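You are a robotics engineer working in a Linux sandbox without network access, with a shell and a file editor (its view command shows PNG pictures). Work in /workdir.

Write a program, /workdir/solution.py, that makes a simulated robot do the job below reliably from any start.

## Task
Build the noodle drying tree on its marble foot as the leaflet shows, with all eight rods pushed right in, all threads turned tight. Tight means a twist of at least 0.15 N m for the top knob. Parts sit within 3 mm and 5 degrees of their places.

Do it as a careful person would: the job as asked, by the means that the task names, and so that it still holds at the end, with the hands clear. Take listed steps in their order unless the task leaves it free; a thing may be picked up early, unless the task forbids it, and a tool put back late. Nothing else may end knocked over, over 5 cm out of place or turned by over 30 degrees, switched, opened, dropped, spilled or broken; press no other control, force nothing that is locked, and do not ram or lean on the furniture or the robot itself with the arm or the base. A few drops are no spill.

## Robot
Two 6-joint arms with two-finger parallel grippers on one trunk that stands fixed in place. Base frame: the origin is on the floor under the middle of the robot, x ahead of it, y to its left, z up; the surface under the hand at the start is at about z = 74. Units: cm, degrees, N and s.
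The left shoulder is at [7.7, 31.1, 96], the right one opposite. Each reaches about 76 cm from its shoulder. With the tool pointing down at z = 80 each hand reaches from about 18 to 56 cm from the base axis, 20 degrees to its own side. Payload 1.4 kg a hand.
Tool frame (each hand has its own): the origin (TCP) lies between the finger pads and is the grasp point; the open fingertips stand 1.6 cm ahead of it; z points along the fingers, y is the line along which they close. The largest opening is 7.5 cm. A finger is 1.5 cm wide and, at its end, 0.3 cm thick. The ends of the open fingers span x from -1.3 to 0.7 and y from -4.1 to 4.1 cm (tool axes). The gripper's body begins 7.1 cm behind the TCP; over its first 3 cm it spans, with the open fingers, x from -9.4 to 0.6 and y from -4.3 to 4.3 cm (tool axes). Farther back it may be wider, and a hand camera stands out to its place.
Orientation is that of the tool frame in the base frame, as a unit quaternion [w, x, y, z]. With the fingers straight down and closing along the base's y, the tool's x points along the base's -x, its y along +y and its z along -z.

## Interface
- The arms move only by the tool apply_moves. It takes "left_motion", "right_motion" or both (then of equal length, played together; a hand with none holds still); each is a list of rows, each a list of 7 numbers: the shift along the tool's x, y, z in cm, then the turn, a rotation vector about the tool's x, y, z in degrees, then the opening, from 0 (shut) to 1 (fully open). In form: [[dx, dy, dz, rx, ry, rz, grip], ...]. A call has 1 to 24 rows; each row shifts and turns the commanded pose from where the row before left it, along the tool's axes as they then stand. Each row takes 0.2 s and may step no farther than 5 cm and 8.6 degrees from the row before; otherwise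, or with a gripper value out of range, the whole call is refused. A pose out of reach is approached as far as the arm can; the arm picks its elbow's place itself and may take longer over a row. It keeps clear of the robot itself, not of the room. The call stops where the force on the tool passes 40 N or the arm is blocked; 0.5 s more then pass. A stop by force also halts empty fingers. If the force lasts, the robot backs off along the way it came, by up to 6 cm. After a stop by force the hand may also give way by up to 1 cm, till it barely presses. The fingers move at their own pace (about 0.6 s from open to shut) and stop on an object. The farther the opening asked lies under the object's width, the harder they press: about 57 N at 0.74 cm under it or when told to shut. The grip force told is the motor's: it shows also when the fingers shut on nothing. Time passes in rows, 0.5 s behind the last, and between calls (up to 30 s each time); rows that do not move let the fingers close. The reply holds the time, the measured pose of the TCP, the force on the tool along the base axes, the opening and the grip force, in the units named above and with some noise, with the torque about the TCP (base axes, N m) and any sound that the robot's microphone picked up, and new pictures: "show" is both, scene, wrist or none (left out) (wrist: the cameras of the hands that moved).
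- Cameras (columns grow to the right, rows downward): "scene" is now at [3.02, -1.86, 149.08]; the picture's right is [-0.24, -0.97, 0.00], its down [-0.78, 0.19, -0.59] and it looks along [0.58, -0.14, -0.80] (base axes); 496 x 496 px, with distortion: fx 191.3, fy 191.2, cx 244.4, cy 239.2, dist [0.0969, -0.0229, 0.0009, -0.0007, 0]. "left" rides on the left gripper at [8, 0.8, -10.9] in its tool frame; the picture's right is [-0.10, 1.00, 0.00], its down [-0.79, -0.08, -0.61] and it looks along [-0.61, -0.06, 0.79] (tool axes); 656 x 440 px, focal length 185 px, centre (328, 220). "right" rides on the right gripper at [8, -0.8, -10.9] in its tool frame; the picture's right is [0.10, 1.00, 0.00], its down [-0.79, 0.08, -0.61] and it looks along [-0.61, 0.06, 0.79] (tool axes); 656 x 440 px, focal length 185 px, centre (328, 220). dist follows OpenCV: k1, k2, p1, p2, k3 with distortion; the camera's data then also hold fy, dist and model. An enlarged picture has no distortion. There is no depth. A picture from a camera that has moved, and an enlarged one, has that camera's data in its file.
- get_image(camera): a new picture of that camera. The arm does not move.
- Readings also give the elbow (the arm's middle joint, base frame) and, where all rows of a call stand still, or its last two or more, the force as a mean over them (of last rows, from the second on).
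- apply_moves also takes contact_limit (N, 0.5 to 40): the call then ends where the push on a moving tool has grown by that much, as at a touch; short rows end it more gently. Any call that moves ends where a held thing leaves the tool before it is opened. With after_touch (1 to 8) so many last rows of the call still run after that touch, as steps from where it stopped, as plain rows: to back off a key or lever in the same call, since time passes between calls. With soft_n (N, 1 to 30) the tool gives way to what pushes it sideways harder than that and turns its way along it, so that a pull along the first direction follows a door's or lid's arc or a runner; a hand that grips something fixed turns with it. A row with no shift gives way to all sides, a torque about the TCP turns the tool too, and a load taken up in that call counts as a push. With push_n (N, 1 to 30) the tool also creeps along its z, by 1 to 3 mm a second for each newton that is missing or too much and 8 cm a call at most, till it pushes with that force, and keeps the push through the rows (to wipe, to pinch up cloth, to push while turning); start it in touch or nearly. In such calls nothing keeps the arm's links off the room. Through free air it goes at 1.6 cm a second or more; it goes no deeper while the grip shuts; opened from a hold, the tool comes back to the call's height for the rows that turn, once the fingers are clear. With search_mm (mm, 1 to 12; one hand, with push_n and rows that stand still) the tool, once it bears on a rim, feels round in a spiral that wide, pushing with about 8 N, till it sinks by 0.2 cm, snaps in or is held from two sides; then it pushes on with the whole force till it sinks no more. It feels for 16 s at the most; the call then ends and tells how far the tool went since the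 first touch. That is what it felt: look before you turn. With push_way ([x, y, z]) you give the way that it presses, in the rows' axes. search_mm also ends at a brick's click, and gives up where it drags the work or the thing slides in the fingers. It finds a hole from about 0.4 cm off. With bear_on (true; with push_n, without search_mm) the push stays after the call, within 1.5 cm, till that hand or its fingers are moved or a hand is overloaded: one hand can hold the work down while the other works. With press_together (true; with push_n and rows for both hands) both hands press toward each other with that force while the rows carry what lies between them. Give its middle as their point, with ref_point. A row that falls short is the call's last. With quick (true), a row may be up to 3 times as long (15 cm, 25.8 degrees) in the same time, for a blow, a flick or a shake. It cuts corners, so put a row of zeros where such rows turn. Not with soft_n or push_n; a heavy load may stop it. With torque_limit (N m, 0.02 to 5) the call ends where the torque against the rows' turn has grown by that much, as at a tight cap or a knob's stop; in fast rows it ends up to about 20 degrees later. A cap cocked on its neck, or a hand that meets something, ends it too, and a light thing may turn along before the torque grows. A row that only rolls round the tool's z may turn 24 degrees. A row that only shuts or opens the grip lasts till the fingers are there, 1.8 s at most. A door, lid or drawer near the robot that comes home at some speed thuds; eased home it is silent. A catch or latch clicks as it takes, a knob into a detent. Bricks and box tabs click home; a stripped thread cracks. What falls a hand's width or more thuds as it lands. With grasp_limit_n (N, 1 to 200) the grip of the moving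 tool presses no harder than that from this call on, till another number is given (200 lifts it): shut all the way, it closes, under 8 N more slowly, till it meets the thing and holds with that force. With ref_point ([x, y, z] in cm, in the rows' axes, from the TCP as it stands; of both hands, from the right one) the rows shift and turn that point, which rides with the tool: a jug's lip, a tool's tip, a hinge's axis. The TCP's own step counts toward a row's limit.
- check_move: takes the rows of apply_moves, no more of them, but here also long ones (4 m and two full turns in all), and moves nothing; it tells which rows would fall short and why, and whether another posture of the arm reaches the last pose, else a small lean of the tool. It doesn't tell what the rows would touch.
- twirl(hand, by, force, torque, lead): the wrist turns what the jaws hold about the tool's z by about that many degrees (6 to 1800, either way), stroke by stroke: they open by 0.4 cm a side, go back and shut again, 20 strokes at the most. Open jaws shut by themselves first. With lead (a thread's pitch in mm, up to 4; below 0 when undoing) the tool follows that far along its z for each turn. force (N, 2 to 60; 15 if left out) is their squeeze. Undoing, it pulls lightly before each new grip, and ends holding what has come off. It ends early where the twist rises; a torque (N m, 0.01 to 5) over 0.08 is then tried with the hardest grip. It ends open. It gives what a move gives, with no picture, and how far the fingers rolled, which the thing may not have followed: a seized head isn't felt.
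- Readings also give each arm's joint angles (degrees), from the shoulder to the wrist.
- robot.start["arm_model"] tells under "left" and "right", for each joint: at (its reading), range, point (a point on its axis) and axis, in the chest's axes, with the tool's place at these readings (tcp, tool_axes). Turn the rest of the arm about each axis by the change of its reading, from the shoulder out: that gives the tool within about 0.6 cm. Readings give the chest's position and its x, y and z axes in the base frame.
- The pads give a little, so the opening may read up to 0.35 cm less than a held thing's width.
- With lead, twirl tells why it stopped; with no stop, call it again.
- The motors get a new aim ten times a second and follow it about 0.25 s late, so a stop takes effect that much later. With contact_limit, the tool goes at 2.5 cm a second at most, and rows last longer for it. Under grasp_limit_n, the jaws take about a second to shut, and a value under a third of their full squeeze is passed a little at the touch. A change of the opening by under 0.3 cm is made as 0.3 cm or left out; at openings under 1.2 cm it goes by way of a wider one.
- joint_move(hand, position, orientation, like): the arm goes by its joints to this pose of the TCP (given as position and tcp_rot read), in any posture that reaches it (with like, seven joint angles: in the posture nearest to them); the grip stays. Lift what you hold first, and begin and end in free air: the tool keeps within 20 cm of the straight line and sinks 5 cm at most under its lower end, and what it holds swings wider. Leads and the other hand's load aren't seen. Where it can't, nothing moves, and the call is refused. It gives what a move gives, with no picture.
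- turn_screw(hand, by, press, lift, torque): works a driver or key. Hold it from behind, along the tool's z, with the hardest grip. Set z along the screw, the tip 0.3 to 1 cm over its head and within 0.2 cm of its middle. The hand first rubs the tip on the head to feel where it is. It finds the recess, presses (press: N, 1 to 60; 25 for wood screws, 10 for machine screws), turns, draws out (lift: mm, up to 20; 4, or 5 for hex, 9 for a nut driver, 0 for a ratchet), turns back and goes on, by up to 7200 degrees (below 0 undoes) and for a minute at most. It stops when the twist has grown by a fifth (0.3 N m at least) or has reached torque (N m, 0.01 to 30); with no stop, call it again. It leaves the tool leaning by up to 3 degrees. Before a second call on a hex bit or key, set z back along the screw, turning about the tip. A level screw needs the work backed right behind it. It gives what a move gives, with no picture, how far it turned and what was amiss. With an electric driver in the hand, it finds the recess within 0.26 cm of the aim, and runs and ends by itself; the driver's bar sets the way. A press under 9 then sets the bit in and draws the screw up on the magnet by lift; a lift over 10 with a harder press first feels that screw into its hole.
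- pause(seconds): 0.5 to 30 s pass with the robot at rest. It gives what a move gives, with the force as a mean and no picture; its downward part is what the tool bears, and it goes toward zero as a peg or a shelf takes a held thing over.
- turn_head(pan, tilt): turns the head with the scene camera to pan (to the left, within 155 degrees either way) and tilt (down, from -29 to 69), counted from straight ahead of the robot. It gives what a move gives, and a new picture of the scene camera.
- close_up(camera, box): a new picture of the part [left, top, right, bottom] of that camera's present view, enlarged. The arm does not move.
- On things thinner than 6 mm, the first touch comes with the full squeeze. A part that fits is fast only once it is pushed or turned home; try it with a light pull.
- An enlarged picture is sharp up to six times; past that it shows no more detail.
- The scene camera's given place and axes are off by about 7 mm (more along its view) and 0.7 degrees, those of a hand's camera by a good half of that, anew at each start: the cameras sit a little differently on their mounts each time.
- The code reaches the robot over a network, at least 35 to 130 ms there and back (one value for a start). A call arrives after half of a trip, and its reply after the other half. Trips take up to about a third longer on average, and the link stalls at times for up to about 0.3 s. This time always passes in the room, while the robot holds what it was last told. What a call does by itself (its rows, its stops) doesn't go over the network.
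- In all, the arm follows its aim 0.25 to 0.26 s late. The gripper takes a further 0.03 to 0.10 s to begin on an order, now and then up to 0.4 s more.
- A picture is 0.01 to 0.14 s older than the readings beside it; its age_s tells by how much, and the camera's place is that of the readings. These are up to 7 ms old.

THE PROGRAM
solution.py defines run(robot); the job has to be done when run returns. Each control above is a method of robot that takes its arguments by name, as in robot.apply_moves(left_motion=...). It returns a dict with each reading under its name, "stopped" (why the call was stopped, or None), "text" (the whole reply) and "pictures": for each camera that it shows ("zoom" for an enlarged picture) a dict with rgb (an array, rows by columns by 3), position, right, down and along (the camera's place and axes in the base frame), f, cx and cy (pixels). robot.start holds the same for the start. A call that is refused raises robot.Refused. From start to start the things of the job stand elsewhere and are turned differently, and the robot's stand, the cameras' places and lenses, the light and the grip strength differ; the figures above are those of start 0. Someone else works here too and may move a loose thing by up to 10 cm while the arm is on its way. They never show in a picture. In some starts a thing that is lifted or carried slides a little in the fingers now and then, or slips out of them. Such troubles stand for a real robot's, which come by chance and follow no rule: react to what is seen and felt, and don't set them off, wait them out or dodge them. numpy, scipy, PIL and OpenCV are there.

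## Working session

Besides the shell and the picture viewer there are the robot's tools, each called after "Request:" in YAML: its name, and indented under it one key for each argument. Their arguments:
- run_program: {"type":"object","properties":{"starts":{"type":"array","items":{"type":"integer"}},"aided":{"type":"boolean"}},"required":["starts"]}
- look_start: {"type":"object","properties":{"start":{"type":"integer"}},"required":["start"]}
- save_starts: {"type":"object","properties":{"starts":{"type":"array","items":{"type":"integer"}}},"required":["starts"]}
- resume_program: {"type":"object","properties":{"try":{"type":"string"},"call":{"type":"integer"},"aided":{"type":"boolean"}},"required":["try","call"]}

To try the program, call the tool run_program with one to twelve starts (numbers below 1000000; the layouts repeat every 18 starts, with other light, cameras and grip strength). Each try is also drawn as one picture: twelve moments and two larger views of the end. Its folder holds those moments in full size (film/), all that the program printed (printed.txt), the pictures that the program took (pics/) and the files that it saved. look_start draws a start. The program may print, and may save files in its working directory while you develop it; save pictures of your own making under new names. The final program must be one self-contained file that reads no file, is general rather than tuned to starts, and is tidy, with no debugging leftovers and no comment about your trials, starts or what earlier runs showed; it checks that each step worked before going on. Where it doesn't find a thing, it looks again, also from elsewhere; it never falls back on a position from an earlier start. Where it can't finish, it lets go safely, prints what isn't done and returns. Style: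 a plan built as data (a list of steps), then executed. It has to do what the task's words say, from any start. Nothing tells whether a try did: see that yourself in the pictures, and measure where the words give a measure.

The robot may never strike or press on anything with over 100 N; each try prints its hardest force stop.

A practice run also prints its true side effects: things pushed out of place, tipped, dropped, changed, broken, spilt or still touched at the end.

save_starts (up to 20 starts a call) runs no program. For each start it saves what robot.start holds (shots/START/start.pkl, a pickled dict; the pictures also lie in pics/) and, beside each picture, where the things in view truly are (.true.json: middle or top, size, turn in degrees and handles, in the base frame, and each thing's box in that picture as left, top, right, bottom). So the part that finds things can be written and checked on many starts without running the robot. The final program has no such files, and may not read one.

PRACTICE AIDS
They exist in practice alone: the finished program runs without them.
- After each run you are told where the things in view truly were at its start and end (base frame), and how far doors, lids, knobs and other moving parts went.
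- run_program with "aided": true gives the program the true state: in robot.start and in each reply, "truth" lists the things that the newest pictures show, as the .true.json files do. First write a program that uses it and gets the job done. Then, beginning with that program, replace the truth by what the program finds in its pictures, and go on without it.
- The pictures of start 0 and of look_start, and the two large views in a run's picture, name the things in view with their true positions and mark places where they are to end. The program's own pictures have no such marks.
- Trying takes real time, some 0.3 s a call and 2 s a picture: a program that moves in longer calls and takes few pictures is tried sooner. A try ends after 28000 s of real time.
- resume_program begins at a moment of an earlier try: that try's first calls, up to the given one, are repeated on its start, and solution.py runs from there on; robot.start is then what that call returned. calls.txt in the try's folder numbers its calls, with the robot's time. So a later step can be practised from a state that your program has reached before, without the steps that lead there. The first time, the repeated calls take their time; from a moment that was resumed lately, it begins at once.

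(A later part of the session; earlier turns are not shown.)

View /tmp/m332c.png

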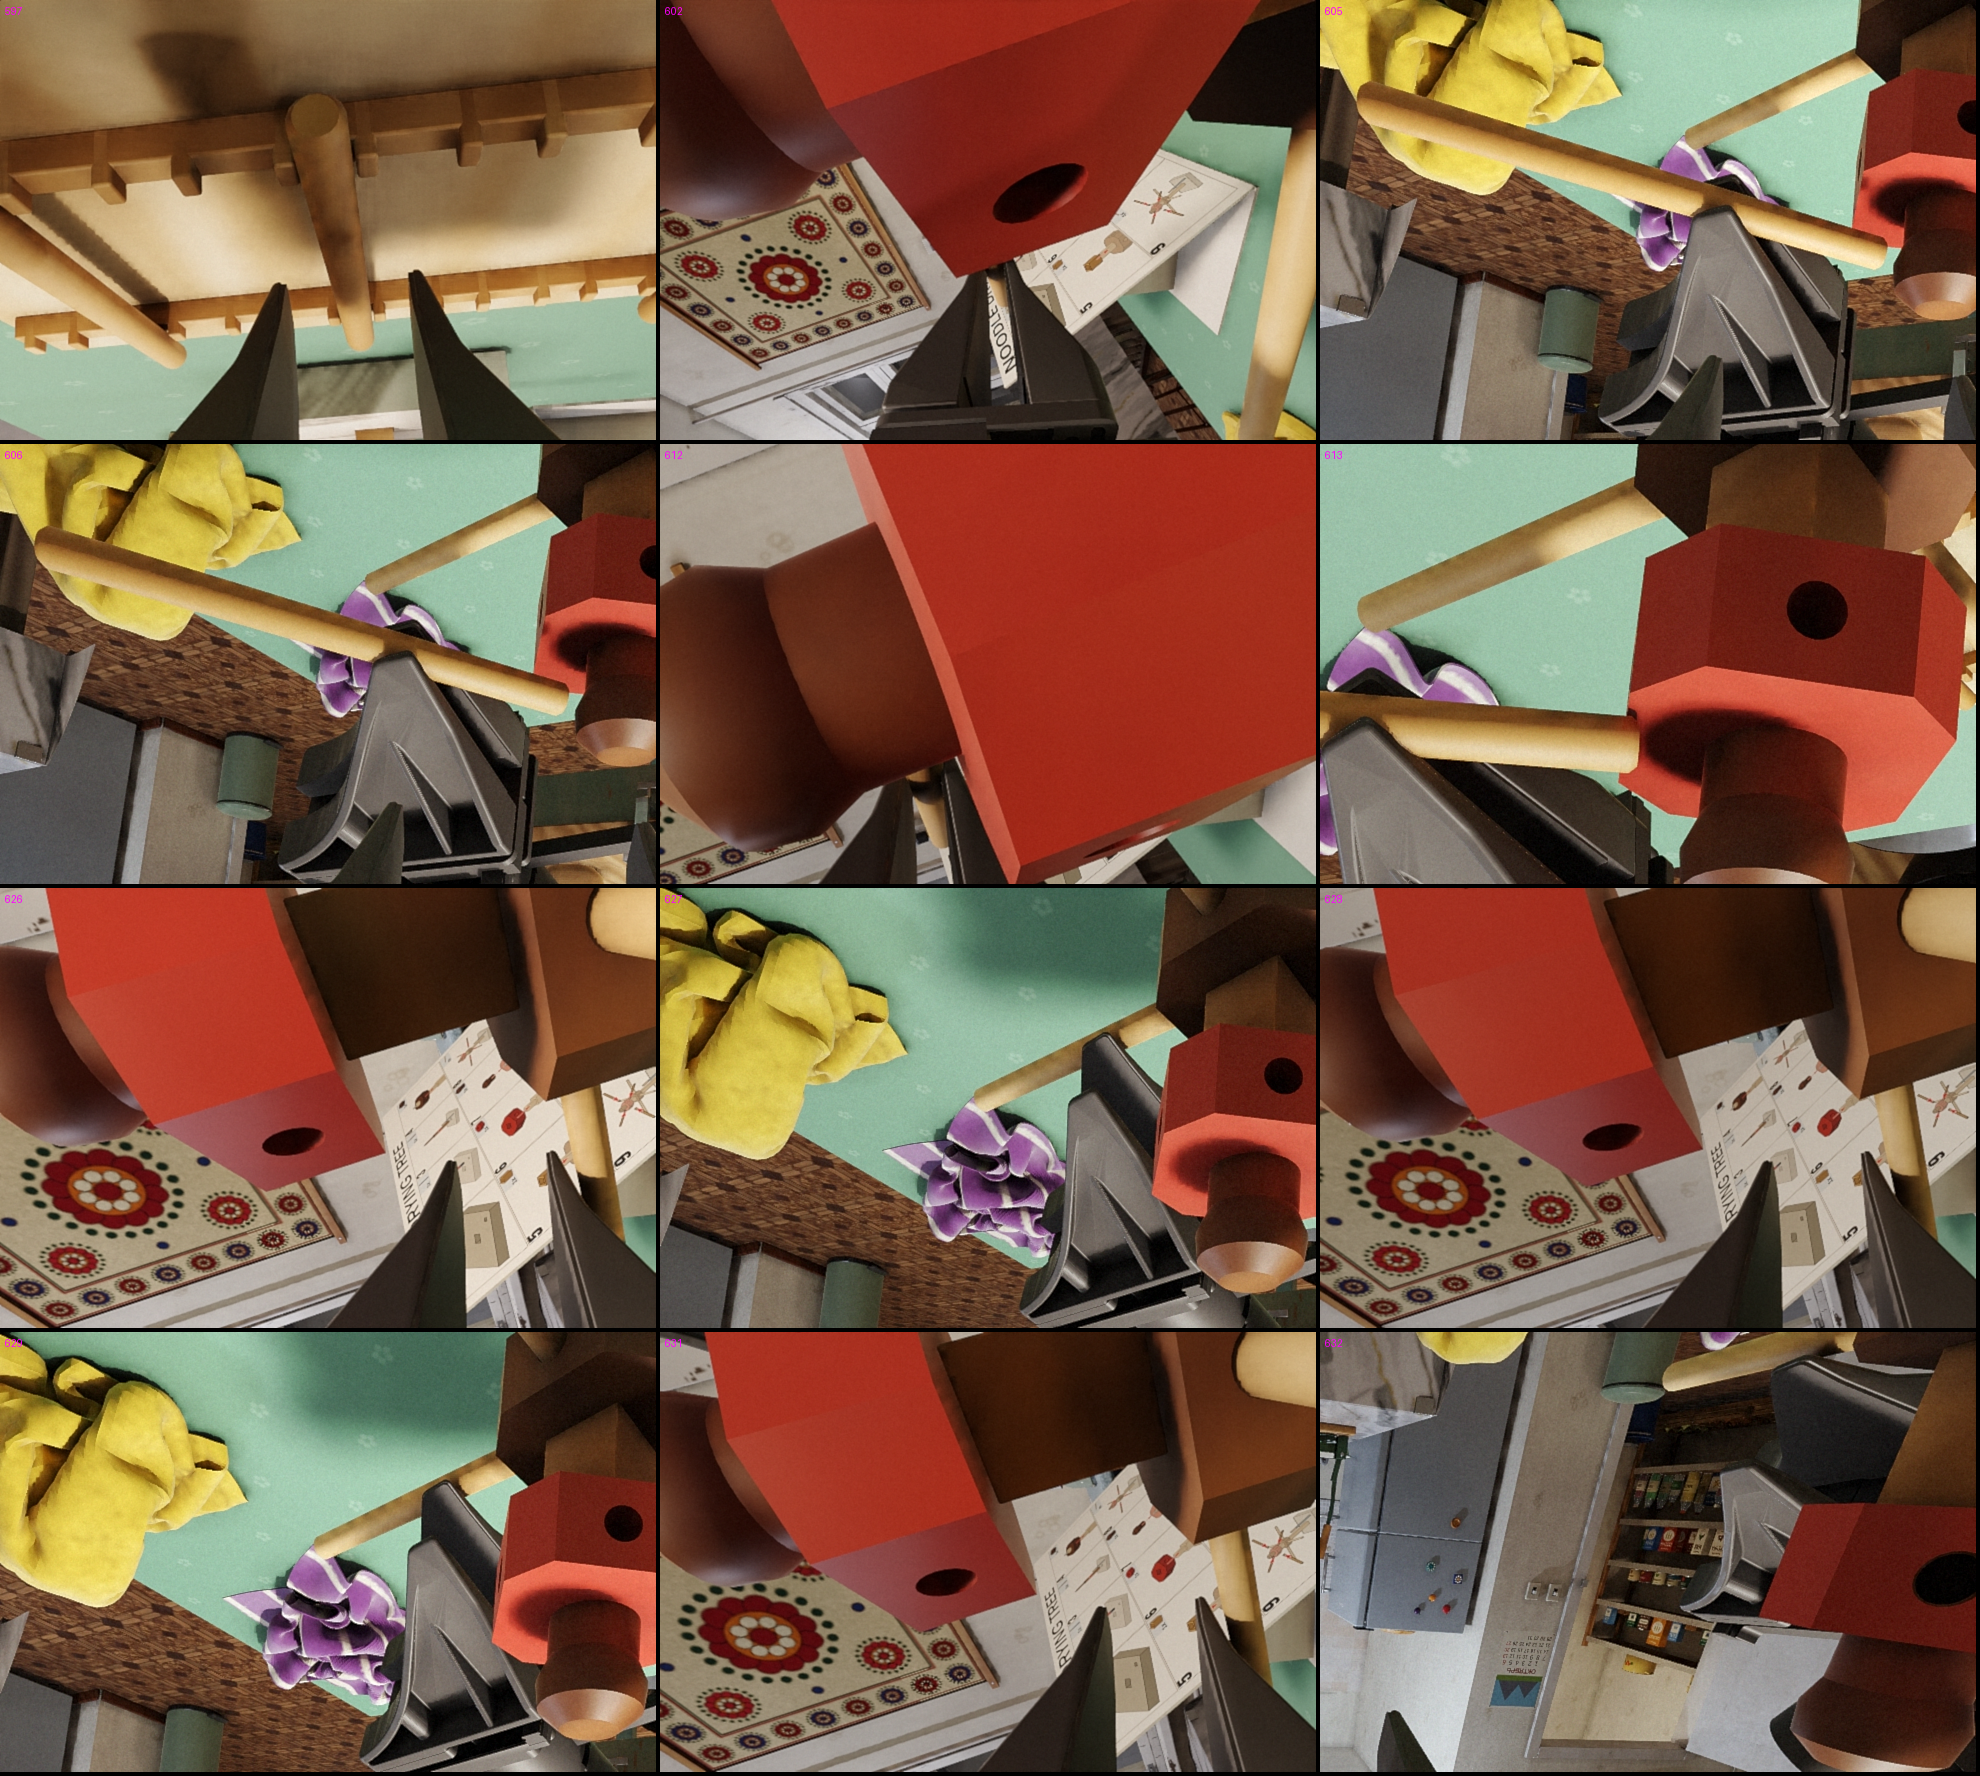

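```bash
cd /workdir; cat src/c_view.py src/e_belief.py
```

```text
# ---------------------------------------------------------------- pictures and edge fitting

DIRECTIONS, SURE = 12, 255
# Hue and its leeway in degrees, least and most saturation, most brightness.
COLOURS = {'red': (0, 13, 0.45, 1, 1), 'brown': (19, 13, 0.3, 1, 0.82), 'wood': (39, 23, 0.1, 1, 1),
           'blue': (222, 34, 0.16, 1, 1), 'green': (128, 45, 0.08, 1, 1), 'pale': (0, 180, 0, 0.33, 1)}
TABLE_COLOUR = np.array([0.81, 1.0, 0.83])


def direction_of(normals):
    return np.round(np.arctan2(normals[:, 1], normals[:, 0]) / np.pi * DIRECTIONS).astype(int) % DIRECTIONS


class View:
    """A picture, the pose of its camera and the things that may stand in its way."""

    def __init__(self, picture, camera, name=None, gains=1.0):
        self.rgb, self.gains = np.ascontiguousarray(picture['rgb']), gains
        self.f, self.centre = picture['f'], np.array([picture['cx'], picture['cy']]) - 0.5
        self.camera, self.name, self.screens, self.crossed = camera, name, [], set()
        self.size = np.array(self.rgb.shape[1::-1])
        self.bend, self.slopes, self.maps, self.tints = np.eye(4), {}, {}, {}
        self.blanked = np.zeros(self.rgb.shape[:2], bool)

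    def project(self, points):
        local = apply(inv(self.camera), points)
        return local[..., :2] / np.maximum(local[..., 2:], 0.5) * self.f + self.centre

    def ray(self, pixel):
        local = np.concatenate([(pixel - self.centre) / self.f, np.ones_like(pixel[..., :1])], -1)
        return unit(local @ self.camera[:3, :3].T)

    def at_level(self, pixel, z):
        ray, eye = self.ray(np.asarray(pixel, float)), self.camera[:3, 3]
        return eye + ray * (z - eye[2]) / ray[..., 2:]

    def inside(self, pixels, margin=3):
        return np.all((pixels > margin) & (pixels < self.size - 1 - margin), axis=-1)

    def slope(self, blur):
        """The picture's gradients along columns and rows, in lightness and two colour axes."""
        if blur not in self.slopes:
            smooth = cv2.GaussianBlur(self.rgb.astype(np.float32), (0, 0), blur)
            mix = np.array([[0.33, 0.34, 0.33], [0.9, -0.9, 0], [0.4, 0.4, -0.8]], np.float32)
            tones = np.log(smooth + 35) @ mix.T * (100 * blur)
            self.slopes[blur] = [cv2.Sobel(tones, -1, *order, scale=1 / 8)
                                 for order in ((1, 0), (0, 1))]
        return self.slopes[blur]

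    def strength(self, pixels, normals, blur, along=(0,)):
        """How clearly an edge with the given normal runs through each pixel (rows of pixels)."""
        nx, ny = normals[..., 0, None], normals[..., 1, None]
        tangents = normals[..., ::-1] * (-1, 1)
        gx = gy = 0
        for step in along:
            at = (pixels + tangents * step).astype(np.float32)
            columns, rows = (cv2.remap(s, at, None, cv2.INTER_LINEAR) for s in self.slope(blur))
            gx, gy = gx + columns / len(along), gy + rows / len(along)
        across = np.linalg.norm(gx * nx + gy * ny, axis=-1)
        return np.maximum(across - np.linalg.norm(gy * nx - gx * ny, axis=-1), 0)

    def evidence(self, reach):
        """For each direction of normals: how surely, up to SURE, a sharp edge runs within reach of each pixel."""
        if reach in self.maps:
            return self.maps[reach]
        if reach:
            disc = cv2.getStructuringElement(cv2.MORPH_ELLIPSE, (2 * reach + 1,) * 2)
            maps = np.array([cv2.blur(cv2.dilate(m, disc), (reach | 1,) * 2) for m in self.evidence(0)])
        else:
            (gx, gy), maps = self.slope(1.0), []
            for k in range(DIRECTIONS):
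                nx, ny = map(float, level(180 * k / DIRECTIONS)[:2])
                ys, xs = np.mgrid[-4:5, -4:5]
                line = np.maximum(1 - np.abs(xs * nx + ys * ny), 0) * (np.hypot(xs, ys) < 4.5)
                across, along = (np.sqrt(cv2.transform(cv2.filter2D(g, -1, line / line.sum()) ** 2, np.ones((1, 3))))
                                 for g in (cv2.addWeighted(gx, nx, gy, ny, 0), cv2.addWeighted(gy, nx, gx, -ny, 0)))
                ridges = cv2.morphologyEx(np.maximum(across - along, 0), cv2.MORPH_TOPHAT, np.ones((7, 7)))
                maps.append(ridges ** 2)
            grain = max(1.3 ** 2, 12 * float(np.percentile([m[::5, ::5] for m in maps], 80)))
            maps = np.array([np.uint8(SURE * m / (m + grain) + 0.5) for m in maps])
        self.maps[reach] = maps
        return maps

    def blank(self, mask, directions=None):
        """Leave a part of the picture, or its edges of some directions, out of further searches."""
        self.maps = {0: self.evidence(0)}
        for k in range(DIRECTIONS) if directions is None else directions:
            self.maps[0][k % DIRECTIONS][mask] = round(0.3 * SURE)
        self.blanked |= mask & (directions is None)

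    def tint(self, colour):
        """Where the picture has a colour."""
        if colour not in self.tints:
            balanced = np.minimum(cv2.blur(self.rgb, (3, 3)) * np.float32(self.gains / 255), 1)
            hue, saturation, brightness = cv2.split(cv2.cvtColor(balanced, cv2.COLOR_RGB2HSV))
            middle, width, least, most, brightest = COLOURS[colour]
            mask = (np.abs(wrap(hue - middle)) <= width) & (brightness <= brightest)
            mask &= (saturation >= least) & (saturation <= most)
            self.tints[colour] = mask & ~(self.tint('green') & (saturation > 0.15)) if colour == 'pale' else mask
        return self.tints[colour]

    def hidden(self, points):
        hidden = np.zeros(len(points), bool)
        for screen, place, grow in self.screens:
            hidden |= screen.hides(place, points, self.camera[:3, 3], grow)
        return hidden

    def visible(self, shape, T):
        """The edge points of a shape at T that show in this picture, with their tangents."""
        points, tangents = shape.showing(T, self.camera[:3, 3])
        keep = self.inside(self.project(apply(T, points)))
        keep[keep] = ~self.hidden(apply(T, points[keep]))
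        return points[keep], tangents[keep]

    def trace(self, T, points, tangents):
        """Pixels of edge points and the edges' normals there."""
        pixels = self.project(apply(T, points))
        run = unit(self.project(apply(T, points + 0.01 * tangents)) - pixels)
        return pixels, run[:, ::-1] * (1, -1)

    def rates(self, T, points, normals):
        """Pixels that edge points move along their normals for each unit of a nudge of T."""
        world = apply(T, points)
        local = apply(inv(self.camera), world)
        push = np.column_stack([normals, -(normals * local[:, :2]).sum(1) / local[:, 2]])
        push = (push * self.f / local[:, 2:]) @ self.camera[:3, :3].T
        return np.hstack([push, np.radians(np.cross(world - T[:3, 3], push))])


def nearest_edges(view, pixels, normals, reach):
    """Distance along each normal to the likeliest edge, and a weight for it."""
    span = int(np.ceil(2.5 * reach)) + 1
    steps = np.arange(-span, span + 1.0)
    lines = pixels[:, None] + normals[:, None] * steps[:, None]
    blur = 1.0 if reach < 5 else 1.8
    power = view.strength(lines, normals[:, None], blur, (-2, 0, 2))
    left, mid, right = power[:, :-2], power[:, 1:-1], power[:, 2:]
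    peak = (mid > left) & (mid >= right)
    place = steps[1:-1] + 0.5 * (left - right) / np.minimum(left - 2 * mid + right, -1e-6) * peak
    weight = peak * mid ** 2 / (mid ** 2 + 2.0 ** 2)
    liking = weight * mid ** 0.3 * np.exp(-0.5 * (place / reach) ** 2)
    rows, best = np.arange(len(pixels)), liking.argmax(axis=1)
    return place[rows, best], weight[rows, best]


@dataclass
class Fit:
    pose: np.ndarray
    information: np.ndarray
    support: float
    count: int


def refine(views, shape, T, prior, belief, reaches=(8, 5, 3, 2, 1.2, 1.0)):
    """Fit a shape's pose to the edges in the views, starting at T and drawn toward prior."""
    information, support, count = np.zeros((6, 6)), 0.0, 0
    for reach in reaches:
        rates, gaps, weights = [], [], []
        for view in views:
            points, tangents = view.visible(shape, T)
            if len(points):
                pixels, normals = view.trace(T, points, tangents)
                gap, weight = nearest_edges(view, pixels, normals, reach)
                rates.append(view.rates(T, points, normals))
                gaps.append(gap)
                weights.append(weight)
        if not rates:
            return Fit(T, np.zeros((6, 6)), 0.0, 0)
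        rates, gaps, weights = np.vstack(rates), np.concatenate(gaps), np.concatenate(weights)
        step, drift, count = np.zeros(6), offset(T, prior), len(gaps)
        for _ in range(4):
            trust = weights / (1 + ((gaps - rates @ step) / (0.7 * reach)) ** 2) ** 2
            scaled = rates * (trust * min(0.25, 25 / count) / (0.5 * reach) ** 2)[:, None]
            information = scaled.T @ rates
            step = np.linalg.solve(information + belief, scaled.T @ gaps - belief @ drift)
        T = nudged(T, step)
        support = float(np.mean(weights * np.exp(-0.5 * ((gaps - rates @ step) / 1.2) ** 2)))
    return Fit(T, information, support, count)


def spread(count, most):
    return np.linspace(0, count - 1, min(count, most)).astype(int)


def promising(view, shape, prior, cov, tries):
    """A few poses near a prior at which the picture bears the shape's edges out best."""
    points, tangents = view.visible(shape, prior)
    some = spread(len(points), 120)
    normals = view.trace(prior, points[some], tangents[some])[1]
    rates, arms = view.rates(prior, points[some], normals), points[some] @ prior[:3, :3].T
    metric, belief, rng = rates.T @ rates / len(some), np.linalg.inv(cov), np.random.default_rng(0)
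    width = np.sqrt(np.trace(metric @ cov))
    if width < 1.5:
        return [prior]

    def scores(nudges, reach):
        turns = Rotation.from_rotvec(nudges[:, 3:], degrees=True).as_matrix()
        pixels = view.project(arms @ turns.transpose(0, 2, 1) + (prior[:3, 3] + nudges[:, None, :3]))
        columns, rows = np.clip(np.round(pixels).astype(int), 0, view.size - 1).transpose(2, 0, 1)
        found = view.evidence(reach)[direction_of(normals), rows, columns].mean(axis=1) / SURE
        return found - 0.003 * ((nudges @ belief) * nudges).sum(axis=1)

    def best_apart(nudges, reach, count):
        nudges, kept = nudges[np.argsort(-scores(nudges, reach))[:1000]], []
        while len(nudges) and len(kept) < count:
            kept.append(nudges[0])
            nudges = nudges[(((nudges - nudges[0]) @ metric) * (nudges - nudges[0])).sum(axis=1) > reach ** 2]
        return np.array(kept)

    reaches = [reach for reach in (10, 5, 3, 2) if reach < max(width / 1.5, 2.5)]
    nudges = rng.multivariate_normal(np.zeros(6), 1.7 * cov, 4000)
    for wider, reach in zip(reaches, reaches[1:] + [1]):
        kept = best_apart(nudges, wider, 6 * wider)
        near = rng.multivariate_normal(np.zeros(6), np.linalg.inv(2 * belief + 4 * metric / wider ** 2), 100)
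        nudges = (kept[:, None] + np.vstack([near, np.zeros(6)])).reshape(-1, 6)
    return [nudged(prior, d) for d in best_apart(nudges, 1, tries)]


def locate(view, shape, prior, cov, tries=3):
    """The best fit of a shape within about three standard deviations of a prior pose."""
    if len(view.visible(shape, prior)[0]) < 8:
        return Fit(prior, np.zeros((6, 6)), 0.0, 0)
    belief, starts = np.linalg.inv(cov), promising(view, shape, prior, cov, tries)
    fits = [refine([view], shape, T, prior, belief, (3, 2, 1.2, 1.0)) for T in starts]
    return max(fits, key=lambda f: f.support - 0.003 * offset(f.pose, prior) @ belief @ offset(f.pose, prior))


def unbiased(fit, prior, cov):
    """The fit with the prior's pull taken out, for a filter that holds that prior itself."""
    pull = np.linalg.solve(cov, offset(fit.pose, prior))
    step = np.linalg.solve(fit.information + 0.05 * np.linalg.inv(cov), pull)
    return Fit(nudged(fit.pose, step), fit.information, fit.support, fit.count)
# ---------------------------------------------------------------- what is known, and how well

LINK_MASSES = [(1, (0, 0, 13), 1.3), (2, (12, 0, 4), 1.0), (3, (4, 0, 2), 0.45),
               (4, (2, 0, 0), 0.4), (5, (8, 0, -1), 0.8)]
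# An arm's errors: six joint offsets, the sag of four joints, a shift of the tool that the joints share,
# and a nudge that holds only nearby.
ZEROS, SAG, SHIFT, LASTING, LOCAL = slice(0, 6), slice(6, 10), slice(10, 13), slice(0, 13), slice(13, 19)
ARM_DOUBT = np.r_[0.7, 0.6, 0.7, 3.0, 2.2, 3.0, 0.03, 0.1, 0.15, 0.4, [0.17] * 3, [0.06] * 3, [0.16] * 3]
USUAL_SAG = np.array([0.03, 0.11, 0.35, 0.65])
WORK_SPOT = np.array([34.0, 0, -11])    # from the shoulder; there the errors of place about cancel


def mount(hand):
    """Where a hand's camera is meant to sit in the tool frame."""
    side = SIDE[hand]
    return frame((8, 0.8 * side, -10.9), (-0.6085, -0.0596 * side, 0.791), (-0.0975 * side, 0.995, 0))


def gravity_torques(hand, q):
    frames = np.array(links(hand, q)[:6])
    axes = np.einsum('kij,kj->ki', frames[:, :3, :3], joint_axes(hand))
    torques = np.zeros(6)
    for link, centre, mass in LINK_MASSES:
        levers = apply(frames[link], centre) - frames[:link + 1, :3, 3]
        torques[:link + 1] += (np.cross(levers, -0.0981 * mass * Z) * axes[:link + 1]).sum(axis=1)
    return torques


def lever(arm):
    """Turns a nudge about one point into the same nudge about a point that far away."""
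    matrix = np.eye(6)
    matrix[:3, 3:] = np.radians(np.cross(np.eye(3), arm).T)
    return matrix


def joint_rates(hand, q, point):
    """The nudge of the tool about a point for a degree of each joint."""
    return jacobian(hand, q, point) * np.repeat([np.radians(100), 1], 3)[:, None]


def error_terms(hand, q):
    """Degrees by which each joint is off its reading for a unit of each lasting error."""
    rates = joint_rates(hand, q, links(hand, q)[-1][:3, 3])
    shifts = np.linalg.solve(rates.T @ rates + 1e-5 * np.eye(6), rates[:3].T)
    return np.hstack([np.eye(6), np.diag(gravity_torques(hand, q))[:, 1:5], shifts])


def usual_errors(hand):
    """Mean and covariance of an arm's errors before anything has been seen."""
    spot_at, mix = arm_base(hand) + WORK_SPOT, np.eye(len(ARM_DOUBT))
    q = joints_for(hand, aimed(spot_at))
    mix[SHIFT, :SAG.stop] = -joint_rates(hand, q, spot_at)[:3] @ error_terms(hand, q)[:, :SAG.stop]
    return mix[:, SAG] @ USUAL_SAG, mix @ np.diag(ARM_DOUBT ** 2) @ mix.T


class Belief:
    """A Kalman filter over the arms' errors and the poses of cameras and things.

    Each pose is kept relative to a parent: the room, the head, a hand or another thing.
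    """

    def __init__(self):
        self.values, self.slots, self.parents, self.cov = {}, {}, {}, np.zeros((0, 0))
        self.motors, self.terms, self.head = {}, {}, np.eye(4)
        for hand in SIDE:
            self.put(hand, *usual_errors(hand))
            self.put(hand + ' camera', mount(hand), doubt(0.35, 0.3), hand)
        self.put('scene camera', np.eye(4), doubt((0.5, 0.5, 1.1), 0.5), 'head')

    def __getitem__(self, name):
        """The pose of something in the room."""
        if name is None or name == 'head':
            return self.head if name else np.eye(4)
        if name in SIDE:
            return nudged(links(name, self.joints(name))[-1], self.values[name][LOCAL])
        return self[self.parents[name]] @ self.values[name]

    def joint_errors(self, hand, motors):
        return error_terms(hand, motors) @ self.values[hand][LASTING]

    def joints(self, hand):
        return self.motors[hand] + self.terms[hand] @ self.values[hand][LASTING]

    def rough_motors(self, hand, T, joints):
        """About what the motors read when the tool is at T; near a straight elbow the shift counts for more."""
        plain = joints_for(hand, pose(-self.values[hand][SHIFT]) @ T)
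        bend, plain_bend = joints[2] - STRAIGHT, plain[2] - STRAIGHT
        read_bend = (bend + np.sqrt(max(2 * plain_bend * abs(plain_bend) - bend ** 2, 0))) / 2
        return plain + FOLDING * (read_bend - plain_bend) - self.values[hand][ZEROS] - (0, 0.5, 0.6, 0.3, 0, 0)

    def motors_for(self, hand, T):
        """What the motors read when the tool truly is at T."""
        T = nudged(T, -self.values[hand][LOCAL])
        joints = joints_for(hand, T)
        motors = rough = self.rough_motors(hand, T, joints)
        for _ in range(3):
            motors = np.clip(joints - self.joint_errors(hand, motors), rough - 3, rough + 3)
        return motors

    def moved(self, hand, motors):
        """Take in new motor readings; the farther the arm went, the less its local error holds."""
        kept = np.exp(-norm(motors - self.motors.get(hand, motors)) / 60)
        self.motors[hand], self.terms[hand] = motors, error_terms(hand, motors)
        local = np.arange(len(self.cov))[self.slots[hand]][LOCAL]
        self.values[hand][LOCAL] *= kept
        self.cov[local] *= kept
        self.cov[:, local] *= kept
        self.cov[local, local] += (1 - kept ** 2) * ARM_DOUBT[LOCAL] ** 2

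    def put(self, name, value, cov, parent=None):
        """Enter something anew, unrelated to all else."""
        if name not in self.slots:
            self.slots[name] = slice(len(self.cov), len(self.cov) + len(cov))
            self.cov = np.pad(self.cov, (0, len(cov)))
        slot = self.slots[name]
        self.cov[slot], self.cov[:, slot] = 0, 0
        self.values[name], self.parents[name], self.cov[slot, slot] = value, parent, cov

    def loosen(self, name, cov):
        """Allow for a thing having moved; cov is given in the room's axes."""
        slot, back = self.slots[name], twice(self[self.parents[name]]).T
        self.cov[slot, slot] += back @ cov @ back.T

    def rates(self, name, point):
        """The nudge about a point that something undergoes for a unit of each unknown."""
        rates = np.zeros((6, len(self.cov)))
        while name in self.slots:
            carry = lever(point - self[name][:3, 3])
            if name in SIDE:
                joints = joint_rates(name, self.joints(name), point)
                rates[:, self.slots[name]] = np.hstack([joints @ self.terms[name], carry])
            else:
                rates[:, self.slots[name]] = carry @ twice(self[self.parents[name]])
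            name = self.parents[name]
        return rates

    def between(self, name, other):
        point = self[name][:3, 3]
        return self.rates(name, point) - self.rates(other, point)

    def doubt(self, name, other=None):
        """Covariance of where something is in relation to something else."""
        rates = self.between(name, other)
        return rates @ self.cov @ rates.T + doubt(0.002, 0.01)

    def attach(self, name, parent):
        """From now on a thing goes with a new parent."""
        change = np.eye(len(self.cov))
        change[self.slots[name]] = twice(self[parent]).T @ self.between(name, parent)
        self.cov = change @ self.cov @ change.T
        self.values[name], self.parents[name] = inv(self[parent]) @ self[name], parent

    def relate(self, name, other, T, information, noise=0.0):
        """Take in that something is at T, supposing that the other is where it is believed to be."""
        rates, miss = self.between(name, other), offset(T, self[name])
        shared = self.cov @ rates.T
        gain = shared @ information @ np.linalg.inv(np.eye(6) + (rates @ shared + noise) @ information)
        step = gain @ miss
        self.cov -= gain @ shared.T
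        self.cov = (self.cov + self.cov.T) / 2
        for key, value in self.values.items():
            part = step[self.slots[key]]
            self.values[key] = nudged(value, part) if value.ndim == 2 else value + part
```

```bash
cd /workdir; cat src/h_cell.py src/i_watch.py; cat dev/e_common.py dev/e_dbg.py; cat dev/replay.py | head -60; cat runs/063_start332/pics/605_zoom.json
```

```text
# ---------------------------------------------------------------- the robot and its cameras

SHARP_ZOOM = 6


def stated_camera(picture):
    return frame(picture['position'], picture['along'], np.array(picture['right'], float))


class Cell:
    """The robot together with what it knows of the things around it."""

    def __init__(self, robot):
        self.robot, self.belief = robot, Belief()
        self.arms = {hand: Arm(self, hand) for hand in SIDE}
        self.found, self.unsure, self.furniture, self.table = [], set(), TRUNK, None
        self.tried = {}    # for each part, the grasps with which it has been taken or missed
        self.lenses = {name + ' camera': picture for name, picture in robot.start['pictures'].items()}
        self.belief.head = stated_camera(self.lenses['scene camera'])
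        for arm in self.arms.values():
            arm.read(robot.start)
        self.gains = {camera: self.white_balance(camera) for camera in self.lenses}

    def call(self, control, **arguments):
        reply = getattr(self.robot, control)(**arguments)
        if 'left_position' in reply:
            for arm in self.arms.values():
                arm.read(reply)
        return reply

    def other(self, arm):
        return next(a for a in self.arms.values() if a is not arm)

    def enter(self, name, T, cov):
        if name not in self.found:
            self.found.append(name)
        self.belief.put(name, T, cov)

    def forget(self, name):
        if name in self.found:
            self.found.remove(name)
            self.belief.attach(name, None)

    def knows(self, name):
        return name is None or name in SIDE or (name in self.found and self.knows(self.belief.parents[name]))

    @property
    def things(self):
        return [name for name in self.found if self.knows(name)]

    def corners(self, name):
        return apply(self.belief[name], shape_of(name).corners())

    def room(self, arm=None, moved=None):
        """All that an arm may run into; without an arm, all that stands on the table.

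        moved gives other poses to suppose for some things, or None to suppose them gone.
        """
        poses = {name: self.belief[name] for name in self.things if self.belief.parents[name] not in SIDE}
        poses = {name: T for name, T in (poses | (moved or {})).items() if T is not None}
        points = [apply(T, part_points(kind_of(name))) for name, T in poses.items()]
        if arm:
            points.append(self.other(arm).body().points(self.other(arm).joints))
        slabs = [(T @ top, halves) for name, T in poses.items() for top, halves in shape_of(name).slabs]
        return Room(np.vstack([self.furniture, *points]), slabs)

    def screens(self, camera, skip=()):
        """What may hide a thing from a camera, and by how much to widen it."""
        screens = [(shape_of(name), self.belief[name], -0.3 if 'board' in name else 0.08)
                   for name in self.things if name not in skip]
        for arm in self.arms.values():
            if arm.hand not in skip:
                screens.append((gripper_shape(round(arm.gap, 1)), arm.tool, 0.12 if arm.camera == camera else 0.4))
        return screens + [(PLATE, np.eye(4), 0.2)]

    def in_sight(self, camera, name, share=0.2):
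        """Whether, for all that is known, such a share of a thing shows to a camera."""
        view = View(self.lenses[camera], self.belief[camera], camera)
        self.prepare(view, name)
        points = apply(self.belief[name], shape_of(name).filling)
        return np.mean(view.inside(view.project(points)) & ~view.hidden(points)) > share

    def pixels(self, camera, points):
        """Where points show in a camera's plain picture, and that picture's size."""
        lens = self.lenses[camera]
        view, (k1, k2) = View(lens, self.belief[camera]), lens.get('dist', (0, 0))[:2]
        pixels = view.project(points) - view.centre
        r2 = np.minimum(((pixels / view.f) ** 2).sum(axis=1, keepdims=True), 2.5)
        return view.centre + pixels * (1 + k1 * r2 + k2 * r2 ** 2), view.size

    def white_balance(self, camera):
        """The gains that give the table top, the greenest thing ahead, its own colour in a camera."""
        pixels, size = self.pixels(camera, grid(np.arange(20, 70.0), np.arange(-55, 50.0), [TABLE]))
        columns, rows = pixels[within(pixels, 0, size - 1, 0)].astype(int).T
        colours = cv2.blur(self.lenses[camera]['rgb'], (3, 3))[rows, columns] + 0.5
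        colours = colours[within(colours[:, 1:2], 80, 252, 0)]
        if len(colours) < 200:
            return 1.0
        greenness = colours[:, 1] / colours[:, ::2].max(axis=1)
        gains = TABLE_COLOUR / np.median(colours[greenness > 0.94 * np.percentile(greenness, 85)], axis=0)
        gains /= gains.min()
        return gains if gains.max() < 1.35 else 1.0

    def zoom(self, camera, low, high):
        box = [int(round(v)) for v in (*low, *high)]
        picture = self.call('close_up', camera=camera.split()[0], box=box)['pictures']['zoom']
        return View(picture, self.belief[camera], camera, self.gains[camera])

    def snap(self, camera, points, margin=1.0):
        """An enlarged picture that takes in these points and a margin around them."""
        pixels, size = self.pixels(camera, points)
        border = margin * self.lenses[camera]['f'] / cdist(points, [self.belief[camera][:3, 3]]).min()
        low, high = np.clip([pixels.min(axis=0) - border, pixels.max(axis=0) + border], 0, size)
        half = size * np.clip(((high - low) / size).max(), 1 / SHARP_ZOOM, 1) / 2
        middle = np.clip((low + high) / 2, half, size - half)
        return self.zoom(camera, middle - half, middle + half)

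    def prepare(self, view, name):
        """Bring a picture's camera, and what may hide a thing in it, up to date."""
        view.camera, view.screens = self.belief[view.name] @ view.bend, self.screens(view.name, [name])

    def measure(self, view, name, near=None, least=0.4):
        """Fit a thing in a picture just taken and, if it is there, take that in.

        near is a pose with its doubt to start from, where the belief is too vague for that.
        """
        prior, cov = near or (self.belief[name], 2 * self.belief.doubt(name, view.name) + doubt(0.02, 0.1))
        self.prepare(view, name)
        fit = locate(view, shape_of(name), prior, cov)
        if fit.support < least or fit.count < 12:
            return False
        noise = self.sight_noise(view, name, fit.pose)
        self.belief.relate(name, view.name, unbiased(fit, prior, cov).pose, fit.information, noise)
        return True

    def measure_others(self, view, name):
        """Take in whatever else lies on the table and shows well in a picture of a thing."""
        for other in self.things:
            if other not in (name, 'leaflet') and self.belief.parents[other] is None:
                self.prepare(view, other)
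                points = view.visible(shape_of(other), self.belief[other])[0]
                if len(points) > (20 if other in STANDING else 90):
                    self.measure(view, other, least=0.65)

    @staticmethod
    def sight_noise(view, name, T):
        """What a fit can be off by because the drawn shape is not quite the real one."""
        seen = apply(T, view.visible(shape_of(name), T)[0])
        middle, size = seen.mean(axis=0), norm(np.ptp(seen, axis=0))
        sight = middle - view.camera[:3, 3]
        carry = lever(T[:3, 3] - middle)
        noise = doubt((0.012, 0.012, 0.012 + 0.04 * norm(sight) / size), 0.05 + 1.2 / size, frame(middle, sight))
        return carry @ noise @ carry.T

    def look(self, camera, *names, points=None, margin=1.5, least=0.4):
        """Take one picture of some things, or of these points of them; tell which were there."""
        if points is None:
            points = np.vstack([self.corners(name) for name in names])
        view = self.snap(camera, points, margin)
        return [name for name in names if self.measure(view, name, least=least)]

    def calibrate_hand(self, arm):
        """Find how a hand's camera sits on its mount from where the open fingers show."""
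        tips = np.array([(0.6, y, z) for y in (-5.5, 5.5) for z in (-3.5, 1.6)])
        view, tool = self.snap(arm.camera, apply(arm.tool, tips)), arm.tool
        cov = self.belief.doubt(arm.hand, arm.camera)
        fit = locate(view, gripper_shape(round(arm.gap, 1)), tool, cov)
        if fit.support > 0.6:
            noise = doubt((0.04, 0.01, 0.06), 0.3, tool)
            self.belief.relate(arm.hand, arm.camera, unbiased(fit, tool, cov).pose, fit.information, noise)
        return fit.support > 0.6
# ---------------------------------------------------------------- looking with a free hand

def rest_pose(hand):
    bearing = 65 * SIDE[hand]
    return aimed(arm_base(hand) + level(bearing) * 29 + 2 * Z, bearing, 15)


def rest(arm):
    if norm(offset(rest_pose(arm.hand), arm.tool)[:3]) > 3:
        arm.travel(rest_pose(arm.hand))


def vantages(arm, point, distances):
    """Tool poses from which the hand's camera has the point in view, clear of the fingers."""
    camera, bearing = mount(arm.hand)[:3, 3], heading(point - arm_base(arm.hand))
    for distance, pitch, swing, aside in itertools.product(
            distances, range(0, 91, 15), range(-75, 76, 15), (0, -28, 28)):
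        ahead = camera + distance * rot(X * aside) @ rot(Y * -14) @ Z
        yield aimed(point, bearing + swing, pitch) @ pose(-ahead)


def watch(cell, arm, points, dislike, skip=(), distances=(24, 31), stay=0.3):
    """Bring a free hand to where its camera sees the points; dislike prices a line of sight."""
    middle, screens = points.mean(axis=0), cell.screens(None, [*skip, arm.hand])
    body, room, choices = arm.body(), cell.room(arm), []
    for k, T in enumerate([arm.tool, *vantages(arm, middle, distances)]):
        if arm.spare(T) > 3:
            eye = View(cell.lenses[arm.camera], T @ cell.belief.values[arm.camera])
            if eye.inside(eye.project(points), 25).all():
                sight = middle - eye.camera[:3, 3]
                cost = dislike(unit(sight)) + norm(sight) / 25 + 2.5 * np.exp(-(arm.spare(T) - 2) / 7)
                choices.append((cost - stay * (k == 0), k, T, eye.camera[:3, 3]))
    best = (np.inf, None, None)
    for cost, k, T, eye in sorted(choices, key=lambda c: c[:2]):
        if cost < best[0] and body.clearance(joints_for(arm.hand, T), room) > (2.5 if k else 1.5):
            hidden = np.zeros(len(points), bool)
            for shape, place, grow in screens + [(gripper_shape(round(arm.gap, 1)), T, 0.1)]:
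                hidden |= shape.hides(place, points, eye, grow + 0.3)
            best = min(best, (cost + 3 * hidden.mean(), k, T), key=lambda c: c[0])
    if best[1]:
        arm.travel(best[2])
    return best[1] is not None


def across(axis, other):
    """Prices a line of sight that is to run across another and a little against an axis."""
    return lambda sight: 2 * (sight @ unit(other)) ** 2 + 2 * (sight @ axis + 0.25) ** 2


def along(direction):
    return lambda sight: 3 * (1 - sight @ unit(direction))
import pickle
class Rec:
    def __init__(s,r): s.r=r; s.start=r.start; s.Refused=r.Refused; s.log=[('start',{},s.strip(r.start))]
    def strip(s,d):
        d=dict(d); d['pictures']={c:{k:v for k,v in p.items() if k!='rgb'} for c,p in d.get('pictures',{}).items()}; return d
    def __getattr__(s,n):
        def f(**kw):
            o=getattr(s.r,n)(**kw); s.log.append((n,kw,s.strip(o))); return o
        return f
    def save(s): pickle.dump(s.log,open('log.pkl','wb'))
import pickle,traceback,time,os,builtins
np.set_printoptions(precision=2,suppress=True,linewidth=200)
_n=[0];BASE=[0]
def CN(cell): return BASE[0]+len(getattr(cell.robot,'log',[0]))-1
def _dots(im,view,sh,T,c):
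    for u in view.project(apply(T,view.visible(sh,T)[0])):
        cv2.circle(im,tuple(np.round(u*16).astype(int).tolist()),12,c,-1,cv2.LINE_AA,4)
def _shot(self,view):
    if not hasattr(view,'saved'):
        view.saved=1;SHOTS.append(dict(call=getattr(view,'call',None),cam=view.name,camera=view.camera,poses={n:self.belief[n] for n in self.things+list(SIDE)},gaps={h:a.gap for h,a in self.arms.items()}))
def _note(self,view,name,fit,prior):
    _n[0]+=1
    im=view.rgb.copy();sh=shape_of(name)
    _dots(im,view,sh,prior,(255,0,255));_dots(im,view,sh,fit.pose,(0,255,255))
    cv2.putText(im,f'{_n[0]} {name} {fit.support:.2f} c{CN(self)}',(5,20),0,.6,(255,255,0),2)
    if view.size[0]<700: cv2.imwrite(f'fit_{_n[0]:03d}.jpg',im[...,::-1],[1,85])
    _shot(self,view)
    LOG(f'  fit{_n[0]} c{CN(self)} {view.name[:5]} {name} sup {fit.support:.2f} n {fit.count} d',offset(fit.pose,prior))
def _note_search(self,plan,sharp,name,mark,T):
    _n[0]+=1;view=sharp or plan;im=view.rgb.copy();_shot(self,view)
    if T is not None: _dots(im,view,shape_of(name),T,(0,255,255))
    cv2.putText(im,f'{_n[0]} SEARCH {name} {mark:.2f} c{CN(self)}',(5,20),0,.6,(255,255,0),2)
    if sharp or CN(self)>40 or name=='spacer': cv2.imwrite(f'fit_{_n[0]:03d}.jpg',im[...,::-1],[1,85])
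    LOG(f' search{_n[0]} c{CN(self)} {view.name[:5]} {name} mark {mark:.2f}',*(() if T is None else (apply(T,shape_of(name).middle),'tilt',round(angle(T[:3,2],Z)))))
SHOTS=[]
Cell.note=_note;Cell.note_search=_note_search
_log=open('dbg.txt','w')
def LOG(*a): builtins.print(*a,file=_log,flush=True)
def print(*a):
    import sys
    if sys.exc_info()[1] is not None and not isinstance(sys.exc_info()[1],Trouble): traceback.print_exc(file=_log)
    LOG('>>',*a);builtins.print(*a)
def extra(r): return [l for l in r['text'].split('\n') if not l.startswith(('left_','right_','time','chest','head','left joints','right joints'))]
_call=Cell.call
def _logged(self,control,**kw):
    r=_call(self,control,**kw);self.last=r if 'time' in r else getattr(self,'last',None)
    if control not in('close_up','get_image','turn_head','pause') and (extra(r) or r['stopped']): LOG(f'  ! c{CN(self)}',r['stopped'],extra(r))
    return r
Cell.call=_logged
_zoom=Cell.zoom
def _z(self,*a):
    v=_zoom(self,*a);v.call=CN(self);return v
Cell.zoom=_z
def show(arm,tag,*more):
    r=arm.cell.last
    LOG(f'c{CN(arm.cell)} t{r["time"]:.0f} cpu{time.process_time():.0f}',tag,arm.hand,'p',arm.tool[:3,3],'F',arm.force,'gap',arm.gap,*more)
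def checkpoint(c,tag):
    st=dict(call=CN(c),belief=vars(c.belief),arms={h:{k:v for k,v in vars(a).items() if k not in('cell','belief')} for h,a in c.arms.items()},
        cell={k:v for k,v in vars(c).items() if k not in('robot','belief','arms','last','table')},table=c.table.points if c.table else None)
    pickle.dump(st,open(f'ck_{CN(c)}.pkl','wb'));LOG('== checkpoint',tag,'call',CN(c))
def restore(robot,path):
    st=pickle.load(open(path,'rb'));c=Cell.__new__(Cell);vars(c).update(st['cell']);c.robot=robot;c.table=Convex(st['table'])
    c.belief=Belief();vars(c.belief).update(st['belief']);c.arms={h:Arm(c,h) for h in SIDE}
    for h,a in c.arms.items(): vars(a).update(st['arms'][h])
    if not hasattr(c,'gains'): c.gains={k:c.white_balance(k) if 0 else 1.0 for k in c.lenses}
    BASE[0]=st['call'];c.last=robot.start;return c
def miss(f): return offset(inv(f.seat)@f.belief[f.name],np.eye(4))
def _after(owner,name,g):
    old=owner[name] if isinstance(owner,dict) else getattr(owner,name)
    def new(*a,**k):
        r=old(*a,**k);g(r,*a,**k);return r
    owner.__setitem__(name,new) if isinstance(owner,dict) else setattr(owner,name,new)
def _before(owner,name,g):
    old=owner[name] if isinstance(owner,dict) else getattr(owner,name)
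    def new(*a,**k):
        g(*a,**k);return old(*a,**k)
    owner.__setitem__(name,new) if isinstance(owner,dict) else setattr(owner,name,new)
_G=globals()
_after(Fitting,'push',lambda r,f,p,force:show(f.arm,f' push {force:.1f} n{len(p)}',miss(f)))
_after(Fitting,'line_up',lambda r,f:show(f.arm,'lined',miss(f),'doubt',np.sqrt(np.diag(f.belief.doubt(f.name,f.step.base)))))
_after(Fitting,'check',lambda r,f,*a:show(f.arm,'CHECK '+f.name,miss(f),'doubt',np.sqrt(np.diag(f.belief.doubt(f.name,f.step.base)))[:3]))
_after(Screwing,'twist',lambda r,f:LOG(f'   tw c{CN(f.cell)} {r:.2f} at {f.stroke_angle():.0f} grip',f.cell.last[f.arm.hand+'_finger_force'],'knob in tool',(inv(f.arm.tool)@f.seat@shift(z=2.1+f._h))[:3,3]))
_before(Screwing,'stroke',lambda f,h,*a:setattr(f,'_h',max(h,0)))
_after(Screwing,'stroke',lambda r,f,h,angles,sq,en:LOG(f'stroke c{CN(f.cell)} h {h:.2f} {angles[0]:.0f}..{f.stroke_angle():.0f}/{angles[-1]:.0f} sq {sq} twist {r:.2f}'))
_before(_G,'take',lambda c,ch:LOG(f'TAKE c{CN(c)} cpu{time.process_time():.0f}',ch.name,ch.arm.hand,f'cost {ch.cost:.2f}',ch.grasp[:3,3],'skew',ch.skew,'lean',round(angle(ch.grasp[:3,2],-Z)*np.sign(ch.grasp[0,2]))))
_after(_G,'take',lambda r,c,ch:show(ch.arm,'taken',offset(ch.arm.grip,inv(ch.grasp))))
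_after(_G,'rake',lambda r,c,n:LOG(f'RAKE c{CN(c)}',n,r,apply(c.belief[n],7*Z)))
_before(_G,'set_down',lambda c,ch:LOG('SET DOWN',ch.name,ch.place[:3,3],ch.place[:3,2],ch.skew))
_before(Fitting,'run',lambda f:f.name or checkpoint(f.cell,f.step.part+' '+str([k for k,s in enumerate(f.step.seats) if s is f.place])))
_after(Rechecking,'amiss',lambda r,f,p:LOG('REVIEW',f.name,f.step.base,round(heading(f.seat[:3,2])),f.seen,miss(f),'doubt',np.sqrt(np.diag(f.belief.doubt(f.name,f.step.base)))[:3],r))
_after(Rechecking,'measure_with',lambda r,f,a:LOG('  rv',a.hand,f.name,f'{f.height():.2f}',f'cos {abs(unit(apply(f.seat,7*Z)-f.belief[a.camera][:3,3])@f.seat[:3,2]):.2f}'))
_after(Fitting,'way_to_push',lambda r,f:r is None and LOG('NO WAY TO PUSH',f.name))
_before(Review,'carry_out',lambda s,c:checkpoint(c,'review'))
_after(Fitting,'push_again',lambda r,f:LOG('PUSHED AGAIN',f.name,f.arm.hand))
def go_on(cell,first,last=9):
    try:
        for step in PLAN[first:last]: step.carry_out(cell);print('Done:',step.text)
    except Trouble as t: print('Stopped',t)
    stand_clear(cell)
_run=run
def main(robot): _run(robot)
def run(robot):
    robot=Rec(robot)
    try: main(robot)
    except Exception: traceback.print_exc(file=_log);_log.flush();builtins.print('CRASH')
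    robot.save();pickle.dump(SHOTS,open('shots.pkl','wb'))
def _sm(f):
    m=apply(f.belief[f.name],7*Z)-f.seat[:3,3];ax=f.seat[:3,2]
    return f'deep {m@ax-7:+.2f} aside {m@np.cross(Z,ax):+.2f} up {m[2]:+.2f}'
_after(Rechecking,'amiss',lambda r,f,p:LOG('   SM',p,f.step.base[:4],round(heading(f.seat[:3,2])),f.name,_sm(f),r))
"""replay a run with its own solution.py, recording every measurement -> run/meas.pkl"""
import sys,os,glob,json,pickle,re
import numpy as np
from PIL import Image
run_dir=os.path.abspath(sys.argv[1]);upto=int(sys.argv[2]) if len(sys.argv)>2 else 10**9
src=open(run_dir+'/solution.py').read()
import tempfile;os.chdir(tempfile.mkdtemp())
exec(compile(src,'sol','exec'))
log=pickle.load(open(run_dir+'/log.pkl','rb'))
files=sorted(glob.glob(run_dir+'/pics/*_zoom.png'),key=lambda f:int(os.path.basename(f).split('_')[0]))
class End(BaseException): pass
class R:
    class Refused(Exception): pass
    def __init__(s):
        s.i=0;s.start=log[0][2]
        for c,p in s.start['pictures'].items(): p['rgb']=np.array(Image.open(f'{run_dir}/pics/000_{c}.png').convert('RGB'))
    def __getattr__(s,n):
        def f(**kw):
            s.i+=1
            if s.i>=min(len(log),upto): raise End
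            name,k,d=log[s.i];assert name==n,(s.i,name,n)
            d=dict(d);d['pictures']={c:dict(p,rgb=np.array(Image.open(files.pop(0)).convert('RGB'))) for c,p in d['pictures'].items()}
            return d
        return f
M=[];robot=R()
_rel=Belief.relate
def rel(self,name,other,T,information,noise=0.0):
    B=twice(self[other]).T
    M.append(dict(call=robot.i,name=name,other=other,rel=inv(self[other])@T,info=B@information@B.T,noise=B@(noise+np.zeros((6,6)))@B.T,motors={h:q.copy() for h,q in self.motors.items()},
        parent=self.parents.get(name),T=T,cam=self[other],head=self.head,vals={k:v.copy() for k,v in self.values.items()},gap=0))
    _rel(self,name,other,T,information,noise)
Belief.relate=rel
try: run(robot)
except End: pass
except AssertionError as e: print('diverged',e)
pickle.dump(M,open(run_dir+'/meas.pkl','wb'));print(len(M),robot.i)
{"position": [42.23, -22.88, 109.56], "right": [-0.9034, 0.4034, -0.146], "down": [-0.053, 0.2327, 0.9711], "along": [0.4256, 0.885, -0.1888], "f": 642.1, "cx": 525.5, "cy": 450.4, "age_s": 0.039}
```

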